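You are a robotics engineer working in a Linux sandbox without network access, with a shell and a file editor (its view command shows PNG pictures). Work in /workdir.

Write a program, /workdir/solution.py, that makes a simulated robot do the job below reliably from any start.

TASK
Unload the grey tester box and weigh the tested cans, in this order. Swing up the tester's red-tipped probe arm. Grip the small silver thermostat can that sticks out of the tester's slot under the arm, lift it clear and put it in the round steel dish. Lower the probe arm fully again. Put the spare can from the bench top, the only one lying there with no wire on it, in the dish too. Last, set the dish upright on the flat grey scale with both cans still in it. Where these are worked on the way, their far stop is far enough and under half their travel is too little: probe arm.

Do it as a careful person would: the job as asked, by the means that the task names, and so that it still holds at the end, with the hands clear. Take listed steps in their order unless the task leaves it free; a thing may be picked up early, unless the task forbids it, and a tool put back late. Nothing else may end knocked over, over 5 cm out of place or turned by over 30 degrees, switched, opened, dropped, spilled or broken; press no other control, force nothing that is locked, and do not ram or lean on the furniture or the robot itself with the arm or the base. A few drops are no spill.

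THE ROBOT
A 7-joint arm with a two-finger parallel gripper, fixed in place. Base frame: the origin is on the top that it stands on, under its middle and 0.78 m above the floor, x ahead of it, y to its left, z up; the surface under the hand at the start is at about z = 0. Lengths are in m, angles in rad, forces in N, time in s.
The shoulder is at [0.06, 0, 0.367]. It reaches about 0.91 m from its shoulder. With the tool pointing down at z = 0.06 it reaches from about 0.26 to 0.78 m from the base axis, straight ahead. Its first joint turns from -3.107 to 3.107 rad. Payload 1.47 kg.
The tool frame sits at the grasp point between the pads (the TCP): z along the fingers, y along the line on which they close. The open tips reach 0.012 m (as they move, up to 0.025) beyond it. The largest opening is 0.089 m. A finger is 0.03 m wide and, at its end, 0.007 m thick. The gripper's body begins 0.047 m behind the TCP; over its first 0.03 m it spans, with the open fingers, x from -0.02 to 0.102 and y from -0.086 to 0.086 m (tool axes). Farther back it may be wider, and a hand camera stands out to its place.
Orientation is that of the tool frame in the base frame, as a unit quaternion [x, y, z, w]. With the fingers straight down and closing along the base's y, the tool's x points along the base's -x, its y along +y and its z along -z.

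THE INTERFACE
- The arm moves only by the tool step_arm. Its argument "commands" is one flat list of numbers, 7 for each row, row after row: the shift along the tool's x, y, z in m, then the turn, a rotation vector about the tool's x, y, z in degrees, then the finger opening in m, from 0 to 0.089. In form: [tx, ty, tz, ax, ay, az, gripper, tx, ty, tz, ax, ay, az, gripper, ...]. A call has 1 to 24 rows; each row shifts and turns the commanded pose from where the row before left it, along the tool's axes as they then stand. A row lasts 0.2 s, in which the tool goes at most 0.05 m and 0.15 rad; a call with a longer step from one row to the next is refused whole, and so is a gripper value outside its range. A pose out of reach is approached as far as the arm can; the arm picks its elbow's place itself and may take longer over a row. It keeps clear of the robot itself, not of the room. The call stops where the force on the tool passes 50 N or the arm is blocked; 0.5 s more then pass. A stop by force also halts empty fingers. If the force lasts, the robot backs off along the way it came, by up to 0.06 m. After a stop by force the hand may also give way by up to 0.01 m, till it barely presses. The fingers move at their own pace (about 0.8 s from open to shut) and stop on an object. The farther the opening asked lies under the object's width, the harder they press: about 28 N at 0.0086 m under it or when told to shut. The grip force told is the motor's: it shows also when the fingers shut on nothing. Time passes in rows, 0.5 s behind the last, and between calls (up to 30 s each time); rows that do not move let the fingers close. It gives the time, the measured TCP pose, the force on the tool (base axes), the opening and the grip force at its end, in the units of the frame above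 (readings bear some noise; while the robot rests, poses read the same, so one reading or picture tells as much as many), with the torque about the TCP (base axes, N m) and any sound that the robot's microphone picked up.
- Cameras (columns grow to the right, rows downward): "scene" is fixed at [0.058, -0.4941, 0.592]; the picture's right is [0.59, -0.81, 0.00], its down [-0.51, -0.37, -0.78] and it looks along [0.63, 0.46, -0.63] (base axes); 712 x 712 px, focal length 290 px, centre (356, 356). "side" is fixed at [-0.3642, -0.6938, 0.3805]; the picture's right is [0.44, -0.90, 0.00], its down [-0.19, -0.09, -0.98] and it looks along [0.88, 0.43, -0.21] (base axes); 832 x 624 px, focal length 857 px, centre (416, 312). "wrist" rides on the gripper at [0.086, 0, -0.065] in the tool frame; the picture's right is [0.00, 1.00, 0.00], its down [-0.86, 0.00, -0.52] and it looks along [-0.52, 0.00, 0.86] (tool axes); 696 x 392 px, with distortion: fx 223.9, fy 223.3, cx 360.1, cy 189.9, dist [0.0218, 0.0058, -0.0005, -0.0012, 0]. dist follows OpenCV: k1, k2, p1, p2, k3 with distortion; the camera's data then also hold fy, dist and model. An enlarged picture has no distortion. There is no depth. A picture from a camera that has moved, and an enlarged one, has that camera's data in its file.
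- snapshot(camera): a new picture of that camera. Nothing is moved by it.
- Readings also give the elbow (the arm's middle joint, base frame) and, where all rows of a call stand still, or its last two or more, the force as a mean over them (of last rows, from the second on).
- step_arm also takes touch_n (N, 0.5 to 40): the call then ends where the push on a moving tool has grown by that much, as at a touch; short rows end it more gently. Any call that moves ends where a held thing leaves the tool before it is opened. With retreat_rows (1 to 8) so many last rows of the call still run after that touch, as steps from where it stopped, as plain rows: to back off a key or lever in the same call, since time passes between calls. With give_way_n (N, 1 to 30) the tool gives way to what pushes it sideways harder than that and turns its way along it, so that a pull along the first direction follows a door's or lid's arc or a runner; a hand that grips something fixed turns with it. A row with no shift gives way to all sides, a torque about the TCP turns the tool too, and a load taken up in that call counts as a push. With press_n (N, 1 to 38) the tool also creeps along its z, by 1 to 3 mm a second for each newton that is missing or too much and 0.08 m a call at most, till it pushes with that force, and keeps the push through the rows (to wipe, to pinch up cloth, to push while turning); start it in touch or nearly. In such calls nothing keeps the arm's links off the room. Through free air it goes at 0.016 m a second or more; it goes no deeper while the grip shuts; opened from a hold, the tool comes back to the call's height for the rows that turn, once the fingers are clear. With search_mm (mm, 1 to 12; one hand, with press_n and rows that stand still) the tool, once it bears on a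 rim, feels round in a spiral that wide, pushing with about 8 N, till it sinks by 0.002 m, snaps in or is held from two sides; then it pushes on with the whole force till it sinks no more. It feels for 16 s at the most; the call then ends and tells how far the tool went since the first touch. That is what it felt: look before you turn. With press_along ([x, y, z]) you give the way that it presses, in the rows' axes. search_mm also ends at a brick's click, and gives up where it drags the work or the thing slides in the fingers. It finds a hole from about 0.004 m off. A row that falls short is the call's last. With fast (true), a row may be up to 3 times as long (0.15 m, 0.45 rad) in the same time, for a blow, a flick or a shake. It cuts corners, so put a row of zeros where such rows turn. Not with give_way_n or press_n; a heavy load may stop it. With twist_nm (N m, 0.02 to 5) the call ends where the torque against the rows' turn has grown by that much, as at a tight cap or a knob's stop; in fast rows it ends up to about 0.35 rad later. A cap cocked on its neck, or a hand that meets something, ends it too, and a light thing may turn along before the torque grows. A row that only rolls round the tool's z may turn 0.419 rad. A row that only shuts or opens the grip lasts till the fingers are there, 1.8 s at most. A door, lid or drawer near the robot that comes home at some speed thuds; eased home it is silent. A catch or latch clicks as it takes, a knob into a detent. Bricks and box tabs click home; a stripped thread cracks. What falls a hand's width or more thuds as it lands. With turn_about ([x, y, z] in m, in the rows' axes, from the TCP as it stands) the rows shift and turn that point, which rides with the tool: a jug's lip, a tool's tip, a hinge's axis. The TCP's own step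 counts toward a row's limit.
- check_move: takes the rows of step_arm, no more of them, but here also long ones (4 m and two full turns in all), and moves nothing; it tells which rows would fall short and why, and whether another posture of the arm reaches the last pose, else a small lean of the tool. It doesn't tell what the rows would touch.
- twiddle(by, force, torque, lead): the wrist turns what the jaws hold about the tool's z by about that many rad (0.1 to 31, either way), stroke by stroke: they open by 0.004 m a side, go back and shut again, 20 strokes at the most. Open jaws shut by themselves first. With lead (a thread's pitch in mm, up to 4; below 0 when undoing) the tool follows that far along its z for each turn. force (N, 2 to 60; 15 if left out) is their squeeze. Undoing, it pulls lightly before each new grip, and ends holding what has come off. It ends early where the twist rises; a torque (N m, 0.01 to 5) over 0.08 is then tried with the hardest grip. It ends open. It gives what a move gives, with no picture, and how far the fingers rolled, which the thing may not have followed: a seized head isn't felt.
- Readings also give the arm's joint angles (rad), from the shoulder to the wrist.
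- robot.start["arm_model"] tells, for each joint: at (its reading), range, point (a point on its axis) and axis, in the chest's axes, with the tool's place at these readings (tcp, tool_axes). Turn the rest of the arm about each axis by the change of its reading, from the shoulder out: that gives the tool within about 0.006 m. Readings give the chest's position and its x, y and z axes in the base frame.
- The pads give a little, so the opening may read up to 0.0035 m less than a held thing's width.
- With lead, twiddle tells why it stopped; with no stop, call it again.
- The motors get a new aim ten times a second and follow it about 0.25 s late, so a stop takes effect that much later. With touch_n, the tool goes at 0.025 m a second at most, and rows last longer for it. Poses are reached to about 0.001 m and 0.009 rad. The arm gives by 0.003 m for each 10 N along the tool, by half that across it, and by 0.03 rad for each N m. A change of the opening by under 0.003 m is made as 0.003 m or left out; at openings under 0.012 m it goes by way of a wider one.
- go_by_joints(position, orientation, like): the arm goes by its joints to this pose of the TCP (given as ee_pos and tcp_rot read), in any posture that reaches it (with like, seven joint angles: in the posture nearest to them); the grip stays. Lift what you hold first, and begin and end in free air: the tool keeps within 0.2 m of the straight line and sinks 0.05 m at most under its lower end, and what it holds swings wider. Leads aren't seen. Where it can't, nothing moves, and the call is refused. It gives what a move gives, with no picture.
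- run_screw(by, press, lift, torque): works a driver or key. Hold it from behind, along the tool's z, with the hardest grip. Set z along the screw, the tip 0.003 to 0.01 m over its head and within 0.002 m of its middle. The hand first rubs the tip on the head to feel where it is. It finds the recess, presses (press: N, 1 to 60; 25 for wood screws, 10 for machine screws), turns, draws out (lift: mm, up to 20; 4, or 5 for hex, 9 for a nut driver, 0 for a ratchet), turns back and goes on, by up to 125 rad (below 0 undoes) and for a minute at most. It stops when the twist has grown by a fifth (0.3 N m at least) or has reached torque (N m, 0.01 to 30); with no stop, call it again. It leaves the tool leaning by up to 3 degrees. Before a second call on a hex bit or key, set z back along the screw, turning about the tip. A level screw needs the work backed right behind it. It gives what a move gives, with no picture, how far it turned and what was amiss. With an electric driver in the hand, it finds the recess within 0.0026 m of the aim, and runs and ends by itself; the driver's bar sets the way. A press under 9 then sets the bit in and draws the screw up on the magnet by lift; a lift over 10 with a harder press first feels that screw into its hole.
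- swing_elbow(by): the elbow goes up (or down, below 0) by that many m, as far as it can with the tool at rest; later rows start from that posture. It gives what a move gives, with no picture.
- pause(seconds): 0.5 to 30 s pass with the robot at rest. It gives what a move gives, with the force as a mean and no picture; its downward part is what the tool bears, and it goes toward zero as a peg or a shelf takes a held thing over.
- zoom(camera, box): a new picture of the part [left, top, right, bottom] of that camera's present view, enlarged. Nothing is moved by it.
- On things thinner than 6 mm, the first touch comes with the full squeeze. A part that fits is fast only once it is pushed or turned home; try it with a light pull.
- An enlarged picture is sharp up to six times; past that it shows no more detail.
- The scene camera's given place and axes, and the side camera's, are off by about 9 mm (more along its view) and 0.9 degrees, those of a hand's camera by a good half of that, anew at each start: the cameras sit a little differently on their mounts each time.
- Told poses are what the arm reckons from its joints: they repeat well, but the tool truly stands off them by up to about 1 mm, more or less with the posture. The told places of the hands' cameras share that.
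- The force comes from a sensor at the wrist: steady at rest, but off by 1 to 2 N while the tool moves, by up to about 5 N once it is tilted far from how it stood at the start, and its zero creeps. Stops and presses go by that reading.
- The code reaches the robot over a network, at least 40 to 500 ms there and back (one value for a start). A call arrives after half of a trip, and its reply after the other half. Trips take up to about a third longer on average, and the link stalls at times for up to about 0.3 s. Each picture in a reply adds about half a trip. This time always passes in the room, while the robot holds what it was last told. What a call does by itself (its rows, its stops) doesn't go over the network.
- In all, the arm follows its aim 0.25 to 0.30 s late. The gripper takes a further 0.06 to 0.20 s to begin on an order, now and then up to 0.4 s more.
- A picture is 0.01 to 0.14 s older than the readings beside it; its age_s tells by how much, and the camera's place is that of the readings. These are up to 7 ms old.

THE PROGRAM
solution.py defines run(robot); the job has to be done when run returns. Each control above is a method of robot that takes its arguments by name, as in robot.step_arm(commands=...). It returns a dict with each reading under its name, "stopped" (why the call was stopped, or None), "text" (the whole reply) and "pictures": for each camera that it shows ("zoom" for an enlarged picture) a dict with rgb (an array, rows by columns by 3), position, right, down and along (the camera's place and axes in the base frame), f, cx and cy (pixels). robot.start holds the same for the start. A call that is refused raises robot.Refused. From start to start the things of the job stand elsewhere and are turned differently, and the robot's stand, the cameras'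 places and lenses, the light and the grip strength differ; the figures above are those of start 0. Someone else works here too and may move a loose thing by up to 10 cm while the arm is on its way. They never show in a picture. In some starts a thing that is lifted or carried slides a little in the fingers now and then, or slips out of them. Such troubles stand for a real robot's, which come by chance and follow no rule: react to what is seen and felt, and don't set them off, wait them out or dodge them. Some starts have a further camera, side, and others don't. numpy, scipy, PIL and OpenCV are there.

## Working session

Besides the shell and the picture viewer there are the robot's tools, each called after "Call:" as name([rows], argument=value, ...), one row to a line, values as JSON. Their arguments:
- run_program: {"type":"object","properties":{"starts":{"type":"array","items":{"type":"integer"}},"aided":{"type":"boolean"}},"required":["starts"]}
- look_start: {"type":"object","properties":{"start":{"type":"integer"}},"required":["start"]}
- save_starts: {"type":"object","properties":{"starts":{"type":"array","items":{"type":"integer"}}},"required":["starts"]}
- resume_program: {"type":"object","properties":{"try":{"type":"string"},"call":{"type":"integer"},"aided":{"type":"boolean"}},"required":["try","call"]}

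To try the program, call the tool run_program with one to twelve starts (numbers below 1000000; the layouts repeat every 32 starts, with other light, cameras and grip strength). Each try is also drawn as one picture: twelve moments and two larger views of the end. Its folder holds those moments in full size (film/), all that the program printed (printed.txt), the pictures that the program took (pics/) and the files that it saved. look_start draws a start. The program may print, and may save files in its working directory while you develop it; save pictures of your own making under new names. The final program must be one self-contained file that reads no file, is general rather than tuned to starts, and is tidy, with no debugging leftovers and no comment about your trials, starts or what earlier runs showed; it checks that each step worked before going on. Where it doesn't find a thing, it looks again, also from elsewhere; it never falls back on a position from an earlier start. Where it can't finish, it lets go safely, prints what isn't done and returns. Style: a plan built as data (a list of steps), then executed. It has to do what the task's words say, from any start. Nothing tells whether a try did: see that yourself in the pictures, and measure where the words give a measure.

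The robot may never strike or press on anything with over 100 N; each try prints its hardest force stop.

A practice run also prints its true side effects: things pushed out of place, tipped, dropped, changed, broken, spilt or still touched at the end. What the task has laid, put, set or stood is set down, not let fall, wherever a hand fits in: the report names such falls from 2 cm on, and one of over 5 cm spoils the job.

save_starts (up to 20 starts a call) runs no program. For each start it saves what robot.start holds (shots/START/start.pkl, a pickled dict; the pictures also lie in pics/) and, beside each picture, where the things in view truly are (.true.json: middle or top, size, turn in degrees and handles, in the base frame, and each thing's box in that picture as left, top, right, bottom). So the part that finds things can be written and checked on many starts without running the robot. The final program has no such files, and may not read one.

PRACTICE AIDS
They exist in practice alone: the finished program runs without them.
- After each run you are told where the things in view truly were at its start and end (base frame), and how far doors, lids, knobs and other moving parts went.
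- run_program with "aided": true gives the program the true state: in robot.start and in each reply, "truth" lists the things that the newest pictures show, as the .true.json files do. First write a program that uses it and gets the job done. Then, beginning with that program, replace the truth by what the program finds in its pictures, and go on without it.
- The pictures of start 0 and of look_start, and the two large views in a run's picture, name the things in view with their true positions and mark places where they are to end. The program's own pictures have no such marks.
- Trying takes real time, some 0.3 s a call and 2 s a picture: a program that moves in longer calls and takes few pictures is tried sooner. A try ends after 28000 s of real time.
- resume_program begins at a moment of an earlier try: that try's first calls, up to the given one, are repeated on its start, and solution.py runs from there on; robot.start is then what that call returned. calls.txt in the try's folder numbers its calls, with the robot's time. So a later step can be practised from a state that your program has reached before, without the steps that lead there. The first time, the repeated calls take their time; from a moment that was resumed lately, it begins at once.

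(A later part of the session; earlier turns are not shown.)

Call:
run_program(starts=[20,21,22,23,24,25,26,27,28,29,30,31])

```text
start 20: the program ran to its end; ended at 357 s after 265 calls; force stops 0; side effects: none; picture: runs/032_start20/film.png
truly, at the start (base frame, m): probe arm middle [0.575, 0.195, 0.081], turned to -3.0 degrees (shut -3.0, open 100.0); thermostat can middle [0.565, 0.205, 0.06], turned 0.0 degrees; steel parts dish middle [0.346, -0.083, 0.021], turned 78.0 degrees; thermostat can middle [0.521, -0.128, 0.009], turned -58.0 degrees; counting scale pan top [0.687, 0.003, 0.018], turned 0.0 degrees; counting scale middle [0.687, -0.015, 0.009], turned 0.0 degrees
truly, at the end (base frame, m): probe arm middle [0.575, 0.195, 0.081], turned to -3.0 degrees (shut -3.0, open 100.0); thermostat can middle [0.707, 0.004, 0.041], turned -1.0 degrees; steel parts dish middle [0.687, 0.003, 0.039], turned 78.0 degrees; thermostat can middle [0.66, 0.003, 0.041], turned 1.0 degrees; counting scale pan top [0.687, 0.003, 0.018], turned 0.0 degrees; counting scale middle [0.687, -0.015, 0.009], turned 0.0 degrees; tester power switch middle [0.68, 0.17, 0.058], slid to 0.0 (shut 0.0, open 0.018); test key middle [0.635, 0.18, 0.055], slid to -0.0 (shut 0.0, open 0.004); counting scale tare button middle [0.742, -0.101, 0.019], slid to -0.0 (shut 0.0, open 0.002); marker pen middle [0.767, 0.18, 0.009], turned 90.0 degrees; sleeve middle [0.371, 0.212, 0.005], turned -92.0 degrees; insulating tape middle [0.757, 0.31, 0.01], turned 0.0 degrees; sleeve middle [0.363, 0.214, 0.007], turned 37.0 degrees; sleeve middle [0.331, 0.197, 0.019], turned 17.0 degrees; sleeve middle [0.317, 0.187, 0.008], turned -77.0 degrees; sleeve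 middle [0.311, 0.173, 0.006], turned 104.0 degrees
truly, parts that move: probe arm turns from -3 (shut) to 100 (open) degrees: -3 at the start, -3 to 100 on the way, -3 at the end; test key slides from 0 (shut) to 4 (open) mm: -0 at the start, -0 to -0 on the way, -0 at the end; tester power switch slides from 0 (shut) to 18 (open) mm: 0 at the start, 0 to 0 on the way, 0 at the end; top second small parts cabinet drawer slides from 0 (shut) to 125 (open) mm: 0 at the start, 0 to 0 on the way, 0 at the end; top left small parts cabinet drawer slides from 0 (shut) to 125 (open) mm: 0 at the start, 0 to 0 on the way, 0 at the end; top third small parts cabinet drawer slides from 0 (shut) to 125 (open) mm: 0 at the start, 0 to 0 on the way, 0 at the end; second second small parts cabinet drawer slides from 0 (shut) to 125 (open) mm: 0 at the start, 0 to 0 on the way, 0 at the end; second left small parts cabinet drawer slides from 0 (shut) to 125 (open) mm: 0 at the start, 0 to 0 on the way, 0 at the end
Done: find the tester
Done: look over the bench
Done: swing up the probe arm
Done: put the tester's can in the dish
Done: lower the probe arm
Done: put the spare can in the dish
Done: set the dish on the scale
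Done: move the hand clear

start 21: the program ran to its end; ended at 346 s after 255 calls; force stops 0; side effects: none; picture: runs/032_start21/film.png
truly, at the start (base frame, m): probe arm middle [0.625, 0.245, 0.081], turned to -3.0 degrees (shut -3.0, open 100.0); thermostat can middle [0.615, 0.255, 0.06], turned 0.0 degrees; steel parts dish middle [0.456, -0.026, 0.021], turned -80.0 degrees; thermostat can middle [0.375, 0.105, 0.009], turned 58.0 degrees; counting scale pan top [0.77, 0.103, 0.018], turned 0.0 degrees
truly, at the end (base frame, m): probe arm middle [0.625, 0.245, 0.081], turned to -3.0 degrees (shut -3.0, open 100.0); thermostat can middle [0.768, 0.127, 0.041], turned 2.0 degrees; steel parts dish middle [0.769, 0.108, 0.039], turned -78.0 degrees; thermostat can middle [0.769, 0.09, 0.041], turned 60.0 degrees; counting scale pan top [0.77, 0.103, 0.018], turned 0.0 degrees; tester power switch middle [0.73, 0.22, 0.058], slid to 0.0 (shut 0.0, open 0.018); test key middle [0.685, 0.23, 0.055], slid to -0.0 (shut 0.0, open 0.004); counting scale middle [0.77, 0.085, 0.009], turned 0.0 degrees; counting scale tare button middle [0.825, -0.001, 0.019], slid to -0.0 (shut 0.0, open 0.002); marker pen middle [0.85, 0.281, 0.009], turned 90.0 degrees; thermostat can middle [0.729, 0.482, 0.167], turned -25.0 degrees; sleeve middle [0.421, 0.262, 0.005], turned -92.0 degrees; sleeve middle [0.413, 0.264, 0.007], turned 37.0 degrees; insulating tape middle [0.84, 0.411, 0.01], turned 0.0 degrees; sleeve middle [0.381, 0.247, 0.019], turned 17.0 degrees; sleeve middle [0.401, 0.293, 0.005], turned -94.0 degrees
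truly, parts that move: probe arm turns from -3 (shut) to 100 (open) degrees: -3 at the start, -3 to 100 on the way, -3 at the end; test key slides from 0 (shut) to 4 (open) mm: -0 at the start, -0 to -0 on the way, -0 at the end; tester power switch slides from 0 (shut) to 18 (open) mm: 0 at the start, 0 to 0 on the way, 0 at the end; top second small parts cabinet drawer slides from 0 (shut) to 125 (open) mm: 0 at the start, 0 to 0 on the way, 0 at the end; top left small parts cabinet drawer slides from 0 (shut) to 125 (open) mm: 0 at the start, 0 to 0 on the way, 0 at the end; top third small parts cabinet drawer slides from 0 (shut) to 125 (open) mm: 0 at the start, 0 to 0 on the way, 0 at the end; counting scale tare button slides from 0 (shut) to 2 (open) mm: -0 at the start, -0 to -0 on the way, -0 at the end; second left small parts cabinet drawer slides from 0 (shut) to 125 (open) mm: 0 at the start, 0 to 0 on the way, 0 at the end
Done: find the tester
Done: look over the bench
Done: swing up the probe arm
Done: put the tester's can in the dish
Done: lower the probe arm
Done: put the spare can in the dish
Done: set the dish on the scale
Done: move the hand clear

start 22: the program ran to its end; ended at 426 s after 274 calls; force stops 0; side effects: none; picture: runs/032_start22/film.png
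truly, at the start (base frame, m): probe arm middle [0.575, 0.245, 0.081], turned to -3.0 degrees (shut -3.0, open 100.0); thermostat can middle [0.565, 0.255, 0.06], turned 0.0 degrees; steel parts dish middle [0.323, 0.003, 0.021], turned -159.0 degrees; thermostat can middle [0.385, 0.154, 0.009], turned 27.0 degrees; counting scale pan top [0.757, 0.053, 0.018], turned 0.0 degrees; test key middle [0.635, 0.23, 0.055], slid to -0.0 (shut 0.0, open 0.004); sleeve middle [0.331, 0.247, 0.019], turned 17.0 degrees; sleeve middle [0.371, 0.262, 0.005], turned -92.0 degrees; sleeve middle [0.363, 0.264, 0.007], turned 37.0 degrees; sleeve middle [0.317, 0.237, 0.008], turned -77.0 degrees; sleeve middle [0.311, 0.223, 0.006], turned 104.0 degrees; tester power switch middle [0.68, 0.22, 0.058], slid to 0.0 (shut 0.0, open 0.018); sleeve middle [0.322, 0.268, 0.011], turned 113.0 degrees; sleeve middle [0.327, 0.285, 0.009], turned -29.0 degrees; sleeve middle [0.351, 0.293, 0.005], turned -94.0 degrees; sleeve middle [0.324, 0.273, 0.006], turned -89.0 degrees
truly, at the end (base frame, m): probe arm middle [0.575, 0.245, 0.081], turned to -3.0 degrees (shut -3.0, open 100.0); thermostat can middle [0.758, 0.073, 0.041], turned 55.0 degrees; steel parts dish middle [0.757, 0.051, 0.039], turned -165.0 degrees; thermostat can middle [0.775, 0.031, 0.041], turned -37.0 degrees; counting scale pan top [0.757, 0.053, 0.018], turned 0.0 degrees; tester power switch middle [0.68, 0.22, 0.058], slid to 0.0 (shut 0.0, open 0.018); counting scale middle [0.757, 0.035, 0.009], turned 0.0 degrees; test key middle [0.635, 0.23, 0.055], slid to -0.0 (shut 0.0, open 0.004); counting scale tare button middle [0.812, -0.051, 0.019], slid to -0.0 (shut 0.0, open 0.002); marker pen middle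 [0.837, 0.23, 0.009], turned 90.0 degrees; insulating tape middle [0.827, 0.36, 0.01], turned 0.0 degrees; sleeve middle [0.371, 0.262, 0.005], turned -92.0 degrees; rubber stamp middle [1.06, 0.26, 0.159], turned 0.0 degrees; sleeve middle [0.363, 0.264, 0.007], turned 37.0 degrees; sleeve middle [0.331, 0.247, 0.019], turned 17.0 degrees
truly, parts that move: probe arm turns from -3 (shut) to 100 (open) degrees: -3 at the start, -3 to 100 on the way, -3 at the end; test key slides from 0 (shut) to 4 (open) mm: -0 at the start, -0 to -0 on the way, -0 at the end; tester power switch slides from 0 (shut) to 18 (open) mm: 0 at the start, 0 to 0 on the way, 0 at the end; top second small parts cabinet drawer slides from 0 (shut) to 125 (open) mm: 0 at the start, 0 to 0 on the way, 0 at the end; top left small parts cabinet drawer slides from 0 (shut) to 125 (open) mm: 0 at the start, 0 to 0 on the way, 0 at the end; top third small parts cabinet drawer slides from 0 (shut) to 125 (open) mm: 0 at the start, 0 to 0 on the way, 0 at the end; counting scale tare button slides from 0 (shut) to 2 (open) mm: -0 at the start, -0 to -0 on the way, -0 at the end; second second small parts cabinet drawer slides from 0 (shut) to 125 (open) mm: 0 at the start, 0 to 0 on the way, 0 at the end
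Done: find the tester
Done: look over the bench
Done: swing up the probe arm
Done: put the tester's can in the dish
Done: lower the probe arm
Done: put the spare can in the dish
Done: set the dish on the scale
Done: move the hand clear

start 23: the program ran to its end; ended at 346 s after 259 calls; force stops 0; side effects: none; picture: runs/032_start23/film.png
truly, at the start (base frame, m): probe arm middle [0.575, 0.245, 0.081], turned to -3.0 degrees (shut -3.0, open 100.0); thermostat can middle [0.565, 0.255, 0.06], turned 0.0 degrees; steel parts dish middle [0.548, 0.054, 0.021], turned -119.0 degrees; thermostat can middle [0.283, -0.008, 0.009], turned -81.0 degrees; counting scale pan top [0.755, 0.053, 0.018], turned 0.0 degrees; top left small parts cabinet drawer middle [0.485, 0.525, 0.248], slid to 0.0 (shut 0.0, open 0.125); sleeve middle [0.331, 0.247, 0.019], turned 17.0 degrees; sleeve middle [0.327, 0.285, 0.009], turned -29.0 degrees; sleeve middle [0.322, 0.268, 0.011], turned 113.0 degrees; second left small parts cabinet drawer middle [0.485, 0.525, 0.175], slid to 0.0 (shut 0.0, open 0.125); sleeve middle [0.334, 0.293, 0.006], turned -92.0 degrees; sleeve middle [0.324, 0.273, 0.006], turned -89.0 degrees; sleeve middle [0.351, 0.293, 0.005], turned -94.0 degrees; sleeve middle [0.317, 0.237, 0.008], turned -77.0 degrees; sleeve middle [0.363, 0.264, 0.007], turned 37.0 degrees; sleeve middle [0.371, 0.262, 0.005], turned -92.0 degrees
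truly, at the end (base frame, m): probe arm middle [0.575, 0.245, 0.081], turned to -3.0 degrees (shut -3.0, open 100.0); thermostat can middle [0.758, 0.037, 0.041], turned 1.0 degrees; steel parts dish middle [0.758, 0.053, 0.039], turned -118.0 degrees; thermostat can middle [0.758, 0.071, 0.041], turned -80.0 degrees; counting scale pan top [0.755, 0.053, 0.018], turned 0.0 degrees; tester power switch middle [0.68, 0.22, 0.058], slid to 0.0 (shut 0.0, open 0.018); counting scale middle [0.755, 0.035, 0.009], turned 0.0 degrees; test key middle [0.635, 0.23, 0.055], slid to -0.0 (shut 0.0, open 0.004); counting scale tare button middle [0.81, -0.051, 0.019], slid to -0.0 (shut 0.0, open 0.002); marker pen middle [0.835, 0.23, 0.009], turned 90.0 degrees; insulating tape middle [0.825, 0.36, 0.01], turned 0.0 degrees; thermostat can middle [0.679, 0.482, 0.167], turned -25.0 degrees; sleeve middle [0.371, 0.262, 0.005], turned -92.0 degrees; rubber stamp middle [1.06, 0.26, 0.159], turned 0.0 degrees; sleeve middle [0.363, 0.264, 0.007], turned 37.0 degrees; sleeve middle [0.331, 0.247, 0.019], turned 17.0 degrees
truly, parts that move: probe arm turns from -3 (shut) to 100 (open) degrees: -3 at the start, -3 to 100 on the way, -3 at the end; top left small parts cabinet drawer slides from 0 (shut) to 125 (open) mm: 0 at the start, 0 to 0 on the way, 0 at the end; second left small parts cabinet drawer slides from 0 (shut) to 125 (open) mm: 0 at the start, 0 to 0 on the way, 0 at the end; top second small parts cabinet drawer slides from 0 (shut) to 125 (open) mm: 0 at the start, 0 to 0 on the way, 0 at the end; test key slides from 0 (shut) to 4 (open) mm: -0 at the start, -0 to -0 on the way, -0 at the end; tester power switch slides from 0 (shut) to 18 (open) mm: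 0 at the start, 0 to 0 on the way, 0 at the end; top third small parts cabinet drawer slides from 0 (shut) to 125 (open) mm: 0 at the start, 0 to 0 on the way, 0 at the end; counting scale tare button slides from 0 (shut) to 2 (open) mm: -0 at the start, -0 to -0 on the way, -0 at the end
Done: find the tester
Done: look over the bench
Done: swing up the probe arm
Done: put the tester's can in the dish
Done: lower the probe arm
Done: put the spare can in the dish
Done: set the dish on the scale
Done: move the hand clear

start 24: the program ran to its end; ended at 2044 s after 1293 calls; force stops 0; side effects: none; picture: runs/032_start24/film.png
truly, at the start (base frame, m): probe arm middle [0.245, -0.575, 0.081], turned to -3.0 degrees (shut -3.0, open 100.0); thermostat can middle [0.255, -0.565, 0.06], turned -90.0 degrees; steel parts dish middle [0.048, -0.479, 0.021], turned -123.0 degrees; thermostat can middle [0.026, -0.189, 0.009], turned -98.0 degrees; counting scale pan top [0.053, -0.686, 0.018], turned -90.0 degrees; sleeve middle [0.247, -0.331, 0.019], turned -73.0 degrees; sleeve middle [0.223, -0.311, 0.006], turned 14.0 degrees; sleeve middle [0.237, -0.317, 0.008], turned -167.0 degrees; sleeve middle [0.262, -0.371, 0.005], turned 178.0 degrees; thermostat middle [0.185, -0.209, 0.009], turned 2.0 degrees; sleeve middle [0.264, -0.363, 0.007], turned -54.0 degrees; sleeve middle [0.268, -0.323, 0.011], turned 23.0 degrees; sleeve middle [0.254, -0.307, 0.002], turned 159.0 degrees; sleeve middle [0.247, -0.289, 0.002], turned -28.0 degrees; sleeve middle [0.273, -0.324, 0.006], turned -179.0 degrees; sleeve middle [0.285, -0.327, 0.009], turned -119.0 degrees
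truly, at the end (base frame, m): probe arm middle [0.245, -0.575, 0.081], turned to -3.0 degrees (shut -3.0, open 100.0); thermostat can middle [0.029, -0.48, 0.023], turned -91.0 degrees; steel parts dish middle [0.048, -0.479, 0.021], turned -123.0 degrees; thermostat can middle [0.026, -0.189, 0.009], turned -98.0 degrees; counting scale pan top [0.053, -0.686, 0.018], turned -90.0 degrees; test key middle [0.23, -0.635, 0.055], slid to -0.0 (shut 0.0, open 0.004); tester power switch middle [0.22, -0.68, 0.058], slid to 0.0 (shut 0.0, open 0.018); sleeve middle [0.262, -0.371, 0.005], turned 178.0 degrees; sleeve middle [0.264, -0.363, 0.007], turned -54.0 degrees; sleeve middle [0.247, -0.331, 0.019], turned -73.0 degrees; top left small parts cabinet drawer middle [0.525, -0.485, 0.248], slid to 0.0 (shut 0.0, open 0.125); sleeve middle [0.293, -0.351, 0.005], turned 176.0 degrees; second left small parts cabinet drawer middle [0.525, -0.485, 0.175], slid to 0.0 (shut 0.0, open 0.125); sleeve middle [0.293, -0.334, 0.006], turned 178.0 degrees; sleeve middle [0.285, -0.327, 0.009], turned -119.0 degrees; sleeve middle [0.268, -0.323, 0.011], turned 23.0 degrees
truly, parts that move: probe arm turns from -3 (shut) to 100 (open) degrees: -3 at the start, -3 to 100 on the way, -3 at the end; top left small parts cabinet drawer slides from 0 (shut) to 125 (open) mm: 0 at the start, 0 to 0 on the way, 0 at the end; top second small parts cabinet drawer slides from 0 (shut) to 125 (open) mm: 0 at the start, 0 to 0 on the way, 0 at the end; second left small parts cabinet drawer slides from 0 (shut) to 125 (open) mm: 0 at the start, 0 to 0 on the way, 0 at the end; second second small parts cabinet drawer slides from 0 (shut) to 125 (open) mm: 0 at the start, 0 to 0 on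 the way, 0 at the end; top third small parts cabinet drawer slides from 0 (shut) to 125 (open) mm: 0 at the start, 0 to 0 on the way, 0 at the end; third left small parts cabinet drawer slides from 0 (shut) to 125 (open) mm: 0 at the start, 0 to 0 on the way, 0 at the end; second third small parts cabinet drawer slides from 0 (shut) to 125 (open) mm: 0 at the start, 0 to 0 on the way, 0 at the end
Done: find the tester
Done: look over the bench
Done: swing up the probe arm
Done: put the tester's can in the dish
Done: lower the probe arm
put the spare can in the dish: no can without a wire was found
put the spare can in the dish: no can without a wire was found
put the spare can in the dish: no can without a wire was found
put the spare can in the dish: no can without a wire was found
put the spare can in the dish: no can without a wire was found
put the spare can in the dish: no can without a wire was found
Not done: put the spare can in the dish; set the dish on the scale; move the hand clear

start 25: the program ran to its end; ended at 383 s after 257 calls; force stops 0; side effects: none; picture: runs/032_start25/film.png
truly, at the start (base frame, m): probe arm middle [0.651, -0.375, 0.081], turned to -3.0 degrees (shut -3.0, open 100.0); thermostat can middle [0.651, -0.361, 0.06], turned -45.0 degrees; steel parts dish middle [0.295, -0.325, 0.021], turned -45.0 degrees; thermostat can middle [0.211, -0.155, 0.009], turned -28.0 degrees; counting scale pan top [0.593, -0.589, 0.018], turned -45.0 degrees; thermostat middle [0.349, -0.158, 0.009], turned 47.0 degrees
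truly, at the end (base frame, m): probe arm middle [0.651, -0.375, 0.081], turned to -3.0 degrees (shut -3.0, open 100.0); thermostat can middle [0.607, -0.575, 0.041], turned -47.0 degrees; steel parts dish middle [0.594, -0.588, 0.039], turned -48.0 degrees; thermostat can middle [0.574, -0.604, 0.041], turned -31.0 degrees; counting scale pan top [0.593, -0.589, 0.018], turned -45.0 degrees; counting scale middle [0.581, -0.602, 0.009], turned -45.0 degrees; test key middle [0.682, -0.428, 0.055], slid to -0.0 (shut 0.0, open 0.004); tester power switch middle [0.707, -0.467, 0.058], slid to 0.0 (shut 0.0, open 0.018); counting scale tare button middle [0.559, -0.701, 0.019], slid to -0.0 (shut 0.0, open 0.002); marker pen middle [0.775, -0.52, 0.009], turned 45.0 degrees; sleeve middle [0.518, -0.218, 0.005], turned -137.0 degrees; sleeve middle [0.514, -0.211, 0.007], turned -8.0 degrees; sleeve middle [0.479, -0.201, 0.019], turned -28.0 degrees; sleeve middle [0.462, -0.198, 0.008], turned -122.0 degrees; sleeve middle [0.448, -0.204, 0.006], turned 59.0 degrees; sleeve middle [0.526, -0.183, 0.005], turned -139.0 degrees
truly, parts that move: probe arm turns from -3 (shut) to 100 (open) degrees: -3 at the start, -3 to 100 on the way, -3 at the end; top left small parts cabinet drawer slides from 0 (shut) to 125 (open) mm: 0 at the start, 0 to 0 on the way, 0 at the end; second left small parts cabinet drawer slides from 0 (shut) to 125 (open) mm: 0 at the start, 0 to 0 on the way, 0 at the end; top second small parts cabinet drawer slides from 0 (shut) to 125 (open) mm: 0 at the start, 0 to 0 on the way, 0 at the end; test key slides from 0 (shut) to 4 (open) mm: -0 at the start, -0 to -0 on the way, -0 at the end; top third small parts cabinet drawer slides from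 0 (shut) to 125 (open) mm: 0 at the start, 0 to 0 on the way, 0 at the end; second second small parts cabinet drawer slides from 0 (shut) to 125 (open) mm: 0 at the start, 0 to 0 on the way, 0 at the end; tester power switch slides from 0 (shut) to 18 (open) mm: 0 at the start, 0 to 0 on the way, 0 at the end
Done: find the tester
Done: look over the bench
Done: swing up the probe arm
Done: put the tester's can in the dish
Done: lower the probe arm
Done: put the spare can in the dish
Done: set the dish on the scale
Done: move the hand clear

start 26: the program ran to its end; ended at 338 s after 253 calls; force stops 0; side effects: none; picture: runs/032_start26/film.png
truly, at the start (base frame, m): probe arm middle [0.625, 0.245, 0.081], turned to -3.0 degrees (shut -3.0, open 100.0); thermostat can middle [0.615, 0.255, 0.06], turned 0.0 degrees; steel parts dish middle [0.599, 0.042, 0.021], turned -179.0 degrees; thermostat can middle [0.322, 0.107, 0.009], turned 57.0 degrees; counting scale pan top [0.803, 0.053, 0.018], turned 0.0 degrees; red parts bin middle [0.14, 0.494, 0.063], turned 0.0 degrees; green parts bin middle [0.35, 0.494, 0.063], turned 0.0 degrees; top left small parts cabinet drawer middle [0.534, 0.525, 0.248], slid to 0.0 (shut 0.0, open 0.125); thermostat middle [0.249, 0.327, 0.009], turned 82.0 degrees; thermostat middle [0.214, 0.293, 0.009], turned 99.0 degrees; second left small parts cabinet drawer middle [0.534, 0.525, 0.175], slid to 0.0 (shut 0.0, open 0.125); thermostat middle [0.266, 0.259, 0.009], turned 91.0 degrees; sleeve middle [0.377, 0.285, 0.009], turned -29.0 degrees; thermostat middle [0.226, 0.223, 0.009], turned 97.0 degrees; sleeve middle [0.372, 0.268, 0.011], turned 113.0 degrees; sleeve middle [0.384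, 0.293, 0.006], turned -92.0 degrees
truly, at the end (base frame, m): probe arm middle [0.625, 0.245, 0.081], turned to -3.0 degrees (shut -3.0, open 100.0); thermostat can middle [0.805, 0.032, 0.041], turned 2.0 degrees; steel parts dish middle [0.803, 0.05, 0.039], turned -177.0 degrees; thermostat can middle [0.803, 0.07, 0.041], turned 87.0 degrees; counting scale pan top [0.803, 0.053, 0.018], turned 0.0 degrees; tester power switch middle [0.73, 0.22, 0.058], slid to 0.0 (shut 0.0, open 0.018); counting scale middle [0.803, 0.035, 0.009], turned 0.0 degrees; test key middle [0.685, 0.23, 0.055], slid to -0.0 (shut 0.0, open 0.004); counting scale tare button middle [0.858, -0.051, 0.019], slid to -0.0 (shut 0.0, open 0.002); marker pen middle [0.883, 0.23, 0.009], turned 90.0 degrees; insulating tape middle [0.873, 0.36, 0.01], turned 0.0 degrees; thermostat can middle [0.729, 0.482, 0.167], turned -25.0 degrees; sleeve middle [0.421, 0.262, 0.005], turned -92.0 degrees; rubber stamp middle [1.11, 0.26, 0.159], turned 0.0 degrees; sleeve middle [0.381, 0.247, 0.019], turned 17.0 degrees
truly, parts that move: probe arm turns from -3 (shut) to 100 (open) degrees: -3 at the start, -3 to 100 on the way, -3 at the end; top left small parts cabinet drawer slides from 0 (shut) to 125 (open) mm: 0 at the start, 0 to 0 on the way, 0 at the end; second left small parts cabinet drawer slides from 0 (shut) to 125 (open) mm: 0 at the start, 0 to 0 on the way, 0 at the end; test key slides from 0 (shut) to 4 (open) mm: -0 at the start, -0 to -0 on the way, -0 at the end; tester power switch slides from 0 (shut) to 18 (open) mm: 0 at the start, 0 to 0 on the way, 0 at the end; top second small parts cabinet drawer slides from 0 (shut) to 125 (open) mm: 0 at the start, 0 to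 0 on the way, 0 at the end; top third small parts cabinet drawer slides from 0 (shut) to 125 (open) mm: 0 at the start, 0 to 0 on the way, 0 at the end; counting scale tare button slides from 0 (shut) to 2 (open) mm: -0 at the start, -0 to -0 on the way, -0 at the end
Done: find the tester
Done: look over the bench
Done: swing up the probe arm
Done: put the tester's can in the dish
Done: lower the probe arm
Done: put the spare can in the dish
Done: set the dish on the scale
Done: move the hand clear

start 27: the program ran to its end; ended at 389 s after 259 calls; force stops 0; side effects: none; picture: runs/032_start27/film.png
truly, at the start (base frame, m): probe arm middle [0.575, 0.195, 0.081], turned to -3.0 degrees (shut -3.0, open 100.0); thermostat can middle [0.565, 0.205, 0.06], turned 0.0 degrees; steel parts dish middle [0.484, -0.064, 0.021], turned -94.0 degrees; thermostat can middle [0.341, 0.042, 0.009], turned 20.0 degrees; counting scale pan top [0.68, 0.003, 0.018], turned 0.0 degrees; test key middle [0.635, 0.18, 0.055], slid to -0.0 (shut 0.0, open 0.004); sleeve middle [0.331, 0.197, 0.019], turned 17.0 degrees; sleeve middle [0.371, 0.212, 0.005], turned -92.0 degrees; sleeve middle [0.363, 0.214, 0.007], turned 37.0 degrees; sleeve middle [0.317, 0.187, 0.008], turned -77.0 degrees; sleeve middle [0.311, 0.173, 0.006], turned 104.0 degrees; sleeve middle [0.322, 0.218, 0.011], turned 113.0 degrees; tester power switch middle [0.68, 0.17, 0.058], slid to 0.0 (shut 0.0, open 0.018); sleeve middle [0.351, 0.243, 0.005], turned -94.0 degrees; sleeve middle [0.327, 0.235, 0.009], turned -29.0 degrees; sleeve middle [0.324, 0.223, 0.006], turned -89.0 degrees
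truly, at the end (base frame, m): probe arm middle [0.575, 0.195, 0.081], turned to -3.0 degrees (shut -3.0, open 100.0); thermostat can middle [0.679, -0.017, 0.041], turned -33.0 degrees; steel parts dish middle [0.679, 0.002, 0.039], turned -97.0 degrees; thermostat can middle [0.693, 0.015, 0.041], turned 47.0 degrees; counting scale pan top [0.68, 0.003, 0.018], turned 0.0 degrees; counting scale middle [0.68, -0.015, 0.009], turned 0.0 degrees; test key middle [0.635, 0.18, 0.055], slid to -0.0 (shut 0.0, open 0.004); tester power switch middle [0.68, 0.17, 0.058], slid to 0.0 (shut 0.0, open 0.018); counting scale tare button middle [0.735, -0.101, 0.019], slid to -0.0 (shut 0.0, open 0.002); marker pen middle [0.76, 0.18, 0.009], turned 90.0 degrees; sleeve middle [0.371, 0.212, 0.005], turned -92.0 degrees; sleeve middle [0.363, 0.214, 0.007], turned 37.0 degrees; insulating tape middle [0.75, 0.31, 0.01], turned 0.0 degrees; sleeve middle [0.331, 0.197, 0.019], turned 17.0 degrees; sleeve middle [0.317, 0.187, 0.008], turned -77.0 degrees; sleeve middle [0.311, 0.173, 0.006], turned 104.0 degrees
truly, parts that move: probe arm turns from -3 (shut) to 100 (open) degrees: -3 at the start, -3 to 100 on the way, -3 at the end; test key slides from 0 (shut) to 4 (open) mm: -0 at the start, -0 to -0 on the way, -0 at the end; tester power switch slides from 0 (shut) to 18 (open) mm: 0 at the start, 0 to 0 on the way, 0 at the end; top second small parts cabinet drawer slides from 0 (shut) to 125 (open) mm: 0 at the start, 0 to 0 on the way, 0 at the end; top left small parts cabinet drawer slides from 0 (shut) to 125 (open) mm: 0 at the start, 0 to 0 on the way, 0 at the end; top third small parts cabinet drawer slides from 0 (shut) to 125 (open) mm: 0 at the start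, 0 to 0 on the way, 0 at the end; second second small parts cabinet drawer slides from 0 (shut) to 125 (open) mm: 0 at the start, 0 to 0 on the way, 0 at the end; second left small parts cabinet drawer slides from 0 (shut) to 125 (open) mm: 0 at the start, 0 to 0 on the way, 0 at the end
Done: find the tester
Done: look over the bench
Done: swing up the probe arm
Done: put the tester's can in the dish
Done: lower the probe arm
Done: put the spare can in the dish
Done: set the dish on the scale
Done: move the hand clear

start 28: the program ran to its end; ended at 363 s after 271 calls; force stops 0; side effects: none; picture: runs/032_start28/film.png
truly, at the start (base frame, m): probe arm middle [0.575, 0.195, 0.081], turned to -3.0 degrees (shut -3.0, open 100.0); thermostat can middle [0.565, 0.205, 0.06], turned 0.0 degrees; steel parts dish middle [0.435, 0.002, 0.021], turned -53.0 degrees; thermostat can middle [0.565, 0.112, 0.009], turned 60.0 degrees; counting scale pan top [0.756, 0.003, 0.018], turned 0.0 degrees; test key middle [0.635, 0.18, 0.055], slid to -0.0 (shut 0.0, open 0.004)
truly, at the end (base frame, m): probe arm middle [0.575, 0.195, 0.081], turned to -3.0 degrees (shut -3.0, open 100.0); thermostat can middle [0.758, 0.022, 0.041], turned 28.0 degrees; steel parts dish middle [0.757, 0.003, 0.039], turned -55.0 degrees; thermostat can middle [0.756, -0.025, 0.041], turned 58.0 degrees; counting scale pan top [0.756, 0.003, 0.018], turned 0.0 degrees; tester power switch middle [0.68, 0.17, 0.058], slid to 0.0 (shut 0.0, open 0.018); counting scale middle [0.756, -0.015, 0.009], turned 0.0 degrees; test key middle [0.635, 0.18, 0.055], slid to -0.0 (shut 0.0, open 0.004); counting scale tare button middle [0.811, -0.101, 0.019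], slid to -0.0 (shut 0.0, open 0.002); marker pen middle [0.836, 0.18, 0.009], turned 90.0 degrees; insulating tape middle [0.826, 0.31, 0.01], turned 0.0 degrees; thermostat can middle [0.679, 0.432, 0.167], turned -25.0 degrees; sleeve middle [0.371, 0.212, 0.005], turned -92.0 degrees; rubber stamp middle [1.06, 0.21, 0.159], turned 0.0 degrees; sleeve middle [0.363, 0.214, 0.007], turned 37.0 degrees; sleeve middle [0.331, 0.197, 0.019], turned 17.0 degrees
truly, parts that move: probe arm turns from -3 (shut) to 100 (open) degrees: -3 at the start, -3 to 100 on the way, -3 at the end; test key slides from 0 (shut) to 4 (open) mm: -0 at the start, -0 to -0 on the way, -0 at the end; tester power switch slides from 0 (shut) to 18 (open) mm: 0 at the start, 0 to 0 on the way, 0 at the end; top second small parts cabinet drawer slides from 0 (shut) to 125 (open) mm: 0 at the start, 0 to 0 on the way, 0 at the end; top left small parts cabinet drawer slides from 0 (shut) to 125 (open) mm: 0 at the start, 0 to 0 on the way, 0 at the end; top third small parts cabinet drawer slides from 0 (shut) to 125 (open) mm: 0 at the start, 0 to 0 on the way, 0 at the end; second second small parts cabinet drawer slides from 0 (shut) to 125 (open) mm: 0 at the start, 0 to 0 on the way, 0 at the end; second left small parts cabinet drawer slides from 0 (shut) to 125 (open) mm: 0 at the start, 0 to 0 on the way, 0 at the end
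Done: find the tester
Done: look over the bench
Done: swing up the probe arm
Done: put the tester's can in the dish
Done: lower the probe arm
Done: put the spare can in the dish
Done: set the dish on the scale
Done: move the hand clear

start 29: the program ran to its end; ended at 440 s after 270 calls; force stops 0; side effects: none; picture: runs/032_start29/film.png
truly, at the start (base frame, m): probe arm middle [0.575, 0.245, 0.081], turned to -3.0 degrees (shut -3.0, open 100.0); thermostat can middle [0.565, 0.255, 0.06], turned 0.0 degrees; steel parts dish middle [0.392, -0.021, 0.021], turned 20.0 degrees; thermostat can middle [0.299, 0.131, 0.009], turned 138.0 degrees; counting scale pan top [0.647, 0.053, 0.018], turned 0.0 degrees; top left small parts cabinet drawer middle [0.485, 0.525, 0.248], slid to 0.0 (shut 0.0, open 0.125); second left small parts cabinet drawer middle [0.485, 0.525, 0.175], slid to 0.0 (shut 0.0, open 0.125); green parts bin middle [0.3, 0.494, 0.063], turned 0.0 degrees; third left small parts cabinet drawer middle [0.485, 0.525, 0.102], slid to 0.0 (shut 0.0, open 0.125); top second small parts cabinet drawer middle [0.582, 0.525, 0.248], slid to 0.0 (shut 0.0, open 0.125); second second small parts cabinet drawer middle [0.582, 0.525, 0.175], slid to 0.0 (shut 0.0, open 0.125); thermostat middle [0.199, 0.327, 0.009], turned 82.0 degrees; sleeve middle [0.327, 0.285, 0.009], turned -29.0 degrees; red parts bin middle [0.09, 0.494, 0.063], turned 0.0 degrees; sleeve middle [0.334, 0.293, 0.006], turned -92.0 degrees; sleeve middle [0.351, 0.293, 0.005], turned -94.0 degrees
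truly, at the end (base frame, m): probe arm middle [0.575, 0.245, 0.081], turned to -3.0 degrees (shut -3.0, open 100.0); thermostat can middle [0.65, 0.033, 0.041], turned -29.0 degrees; steel parts dish middle [0.649, 0.051, 0.039], turned 21.0 degrees; thermostat can middle [0.629, 0.072, 0.041], turned 139.0 degrees; counting scale pan top [0.647, 0.053, 0.018], turned 0.0 degrees; counting scale middle [0.647, 0.035, 0.009], turned 0.0 degrees; test key middle [0.635, 0.23, 0.055], slid to -0.0 (shut 0.0, open 0.004); tester power switch middle [0.68, 0.22, 0.058], slid to 0.0 (shut 0.0, open 0.018); counting scale tare button middle [0.702, -0.051, 0.019], slid to -0.0 (shut 0.0, open 0.002); marker pen middle [0.727, 0.23, 0.009], turned 90.0 degrees; sleeve middle [0.371, 0.262, 0.005], turned -92.0 degrees; sleeve middle [0.363, 0.264, 0.007], turned 37.0 degrees; sleeve middle [0.331, 0.247, 0.019], turned 17.0 degrees; sleeve middle [0.317, 0.237, 0.008], turned -77.0 degrees; sleeve middle [0.311, 0.223, 0.006], turned 104.0 degrees; sleeve middle [0.351, 0.293, 0.005], turned -94.0 degrees
truly, parts that move: probe arm turns from -3 (shut) to 100 (open) degrees: -3 at the start, -3 to 100 on the way, -3 at the end; top left small parts cabinet drawer slides from 0 (shut) to 125 (open) mm: 0 at the start, 0 to 0 on the way, 0 at the end; second left small parts cabinet drawer slides from 0 (shut) to 125 (open) mm: 0 at the start, 0 to 0 on the way, 0 at the end; third left small parts cabinet drawer slides from 0 (shut) to 125 (open) mm: 0 at the start, 0 to 0 on the way, 0 at the end; top second small parts cabinet drawer slides from 0 (shut) to 125 (open) mm: 0 at the start, 0 to 0 on the way, 0 at the end; second second small parts cabinet drawer slides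 from 0 (shut) to 125 (open) mm: 0 at the start, 0 to 0 on the way, 0 at the end; test key slides from 0 (shut) to 4 (open) mm: -0 at the start, -0 to -0 on the way, -0 at the end; tester power switch slides from 0 (shut) to 18 (open) mm: 0 at the start, 0 to 0 on the way, 0 at the end
Done: find the tester
Done: look over the bench
Done: swing up the probe arm
Done: put the tester's can in the dish
Done: lower the probe arm
Done: put the spare can in the dish
Done: set the dish on the scale
Done: move the hand clear

start 30: the program ran to its end; ended at 463 s after 304 calls; force stops 0; side effects: none; picture: runs/032_start30/film.png
truly, at the start (base frame, m): probe arm middle [0.375, 0.651, 0.081], turned to -3.0 degrees (shut -3.0, open 100.0); thermostat can middle [0.361, 0.65, 0.06], turned 45.0 degrees; steel parts dish middle [0.413, 0.462, 0.021], turned 57.0 degrees; thermostat can middle [0.255, 0.136, 0.009], turned 40.0 degrees; counting scale pan top [0.652, 0.578, 0.018], turned 45.0 degrees; red parts bin middle [-0.144, 0.484, 0.063], turned 45.0 degrees; green parts bin middle [0.004, 0.632, 0.063], turned 45.0 degrees; top left small parts cabinet drawer middle [0.113, 0.784, 0.248], slid to 0.0 (shut 0.0, open 0.125); thermostat middle [0.051, 0.443, 0.009], turned 127.0 degrees; thermostat middle [0.051, 0.394, 0.009], turned 144.0 degrees; second left small parts cabinet drawer middle [0.113, 0.784, 0.175], slid to 0.0 (shut 0.0, open 0.125); thermostat middle [0.111, 0.407, 0.009], turned 136.0 degrees; sleeve offcut middle [-0.159, 0.315, 0.002], turned 33.0 degrees; thermostat middle [0.109, 0.352, 0.009], turned 142.0 degrees; lead wire middle [-0.116, 0.282, 0.002]; sleeve middle [0.171, 0.503, 0.009], turned 16.0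 degrees
truly, at the end (base frame, m): probe arm middle [0.375, 0.651, 0.081], turned to -3.0 degrees (shut -3.0, open 100.0); thermostat can middle [0.665, 0.571, 0.041], turned 45.0 degrees; steel parts dish middle [0.652, 0.581, 0.039], turned 56.0 degrees; thermostat can middle [0.633, 0.603, 0.041], turned 40.0 degrees; counting scale pan top [0.652, 0.578, 0.018], turned 45.0 degrees; counting scale middle [0.665, 0.566, 0.009], turned 45.0 degrees; tester power switch middle [0.467, 0.707, 0.058], slid to 0.0 (shut 0.0, open 0.018); test key middle [0.428, 0.682, 0.055], slid to -0.0 (shut 0.0, open 0.004); counting scale tare button middle [0.764, 0.544, 0.019], slid to -0.0 (shut 0.0, open 0.002); marker pen middle [0.584, 0.76, 0.009], turned 135.0 degrees; sleeve middle [0.218, 0.518, 0.005], turned -47.0 degrees; insulating tape middle [0.485, 0.845, 0.01], turned 45.0 degrees; sleeve middle [0.211, 0.514, 0.007], turned 81.0 degrees; sleeve middle [0.201, 0.479, 0.019], turned 62.0 degrees; sleeve middle [0.204, 0.448, 0.006], turned 149.0 degrees; sleeve middle [0.198, 0.462, 0.008], turned -32.0 degrees
truly, parts that move: probe arm turns from -3 (shut) to 100 (open) degrees: -3 at the start, -3 to 100 on the way, -3 at the end; top left small parts cabinet drawer slides from 0 (shut) to 125 (open) mm: 0 at the start, 0 to 0 on the way, 0 at the end; second left small parts cabinet drawer slides from 0 (shut) to 125 (open) mm: 0 at the start, 0 to 0 on the way, 0 at the end; test key slides from 0 (shut) to 4 (open) mm: -0 at the start, -0 to -0 on the way, -0 at the end; tester power switch slides from 0 (shut) to 18 (open) mm: 0 at the start, 0 to 0 on the way, 0 at the end; top second small parts cabinet drawer slides from 0 (shut) to 125 (open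) mm: 0 at the start, 0 to 0 on the way, 0 at the end; second second small parts cabinet drawer slides from 0 (shut) to 125 (open) mm: 0 at the start, 0 to 0 on the way, 0 at the end; counting scale tare button slides from 0 (shut) to 2 (open) mm: -0 at the start, -0 to -0 on the way, -0 at the end
Done: find the tester
Done: look over the bench
Done: swing up the probe arm
Done: put the tester's can in the dish
Done: lower the probe arm
Done: put the spare can in the dish
set the dish on the scale: the scale is no longer where it was seen
Done: set the dish on the scale
Done: move the hand clear

start 31: the program ran to its end; ended at 359 s after 260 calls; force stops 0; side effects: none; picture: runs/032_start31/film.png
truly, at the start (base frame, m): probe arm middle [0.575, 0.245, 0.081], turned to -3.0 degrees (shut -3.0, open 100.0); thermostat can middle [0.565, 0.255, 0.06], turned 0.0 degrees; steel parts dish middle [0.435, 0.101, 0.021], turned 11.0 degrees; thermostat can middle [0.303, 0.03, 0.009], turned 75.0 degrees; counting scale pan top [0.655, 0.053, 0.018], turned 0.0 degrees; top left small parts cabinet drawer middle [0.484, 0.525, 0.248], slid to 0.0 (shut 0.0, open 0.125); sleeve middle [0.331, 0.247, 0.019], turned 17.0 degrees; sleeve middle [0.327, 0.285, 0.009], turned -29.0 degrees; sleeve middle [0.322, 0.268, 0.011], turned 113.0 degrees; thermostat middle [0.199, 0.327, 0.009], turned 82.0 degrees; thermostat middle [0.216, 0.259, 0.009], turned 91.0 degrees; sleeve middle [0.334, 0.293, 0.006], turned -92.0 degrees; second left small parts cabinet drawer middle [0.484, 0.525, 0.175], slid to 0.0 (shut 0.0, open 0.125); sleeve middle [0.324, 0.273, 0.006], turned -89.0 degrees; sleeve middle [0.351, 0.293, 0.005], turned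 -94.0 degrees; sleeve middle [0.289, 0.247, 0.002], turned 62.0 degrees
truly, at the end (base frame, m): probe arm middle [0.575, 0.245, 0.081], turned to -3.0 degrees (shut -3.0, open 100.0); thermostat can middle [0.654, 0.036, 0.041], turned 0.0 degrees; steel parts dish middle [0.653, 0.054, 0.039], turned 11.0 degrees; thermostat can middle [0.653, 0.072, 0.041], turned 74.0 degrees; counting scale pan top [0.655, 0.053, 0.018], turned 0.0 degrees; counting scale middle [0.655, 0.035, 0.009], turned 0.0 degrees; test key middle [0.635, 0.23, 0.055], slid to -0.0 (shut 0.0, open 0.004); tester power switch middle [0.68, 0.22, 0.058], slid to 0.0 (shut 0.0, open 0.018); counting scale tare button middle [0.71, -0.051, 0.019], slid to -0.0 (shut 0.0, open 0.002); marker pen middle [0.735, 0.23, 0.009], turned 90.0 degrees; sleeve middle [0.371, 0.262, 0.005], turned -92.0 degrees; sleeve middle [0.363, 0.264, 0.007], turned 37.0 degrees; sleeve middle [0.331, 0.247, 0.019], turned 17.0 degrees; sleeve middle [0.317, 0.237, 0.008], turned -77.0 degrees; sleeve middle [0.311, 0.223, 0.006], turned 104.0 degrees; insulating tape middle [0.725, 0.36, 0.01], turned 0.0 degrees
truly, parts that move: probe arm turns from -3 (shut) to 100 (open) degrees: -3 at the start, -3 to 100 on the way, -3 at the end; top left small parts cabinet drawer slides from 0 (shut) to 125 (open) mm: 0 at the start, 0 to 0 on the way, 0 at the end; second left small parts cabinet drawer slides from 0 (shut) to 125 (open) mm: 0 at the start, 0 to 0 on the way, 0 at the end; test key slides from 0 (shut) to 4 (open) mm: -0 at the start, -0 to -0 on the way, -0 at the end; tester power switch slides from 0 (shut) to 18 (open) mm: 0 at the start, 0 to 0 on the way, 0 at the end; top second small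 parts cabinet drawer slides from 0 (shut) to 125 (open) mm: 0 at the start, 0 to 0 on the way, 0 at the end; top third small parts cabinet drawer slides from 0 (shut) to 125 (open) mm: 0 at the start, 0 to 0 on the way, 0 at the end; counting scale tare button slides from 0 (shut) to 2 (open) mm: -0 at the start, -0 to -0 on the way, -0 at the end
Done: find the tester
Done: look over the bench
Done: swing up the probe arm
Done: put the tester's can in the dish
Done: lower the probe arm
Done: put the spare can in the dish
Done: set the dish on the scale
Done: move the hand clear
```

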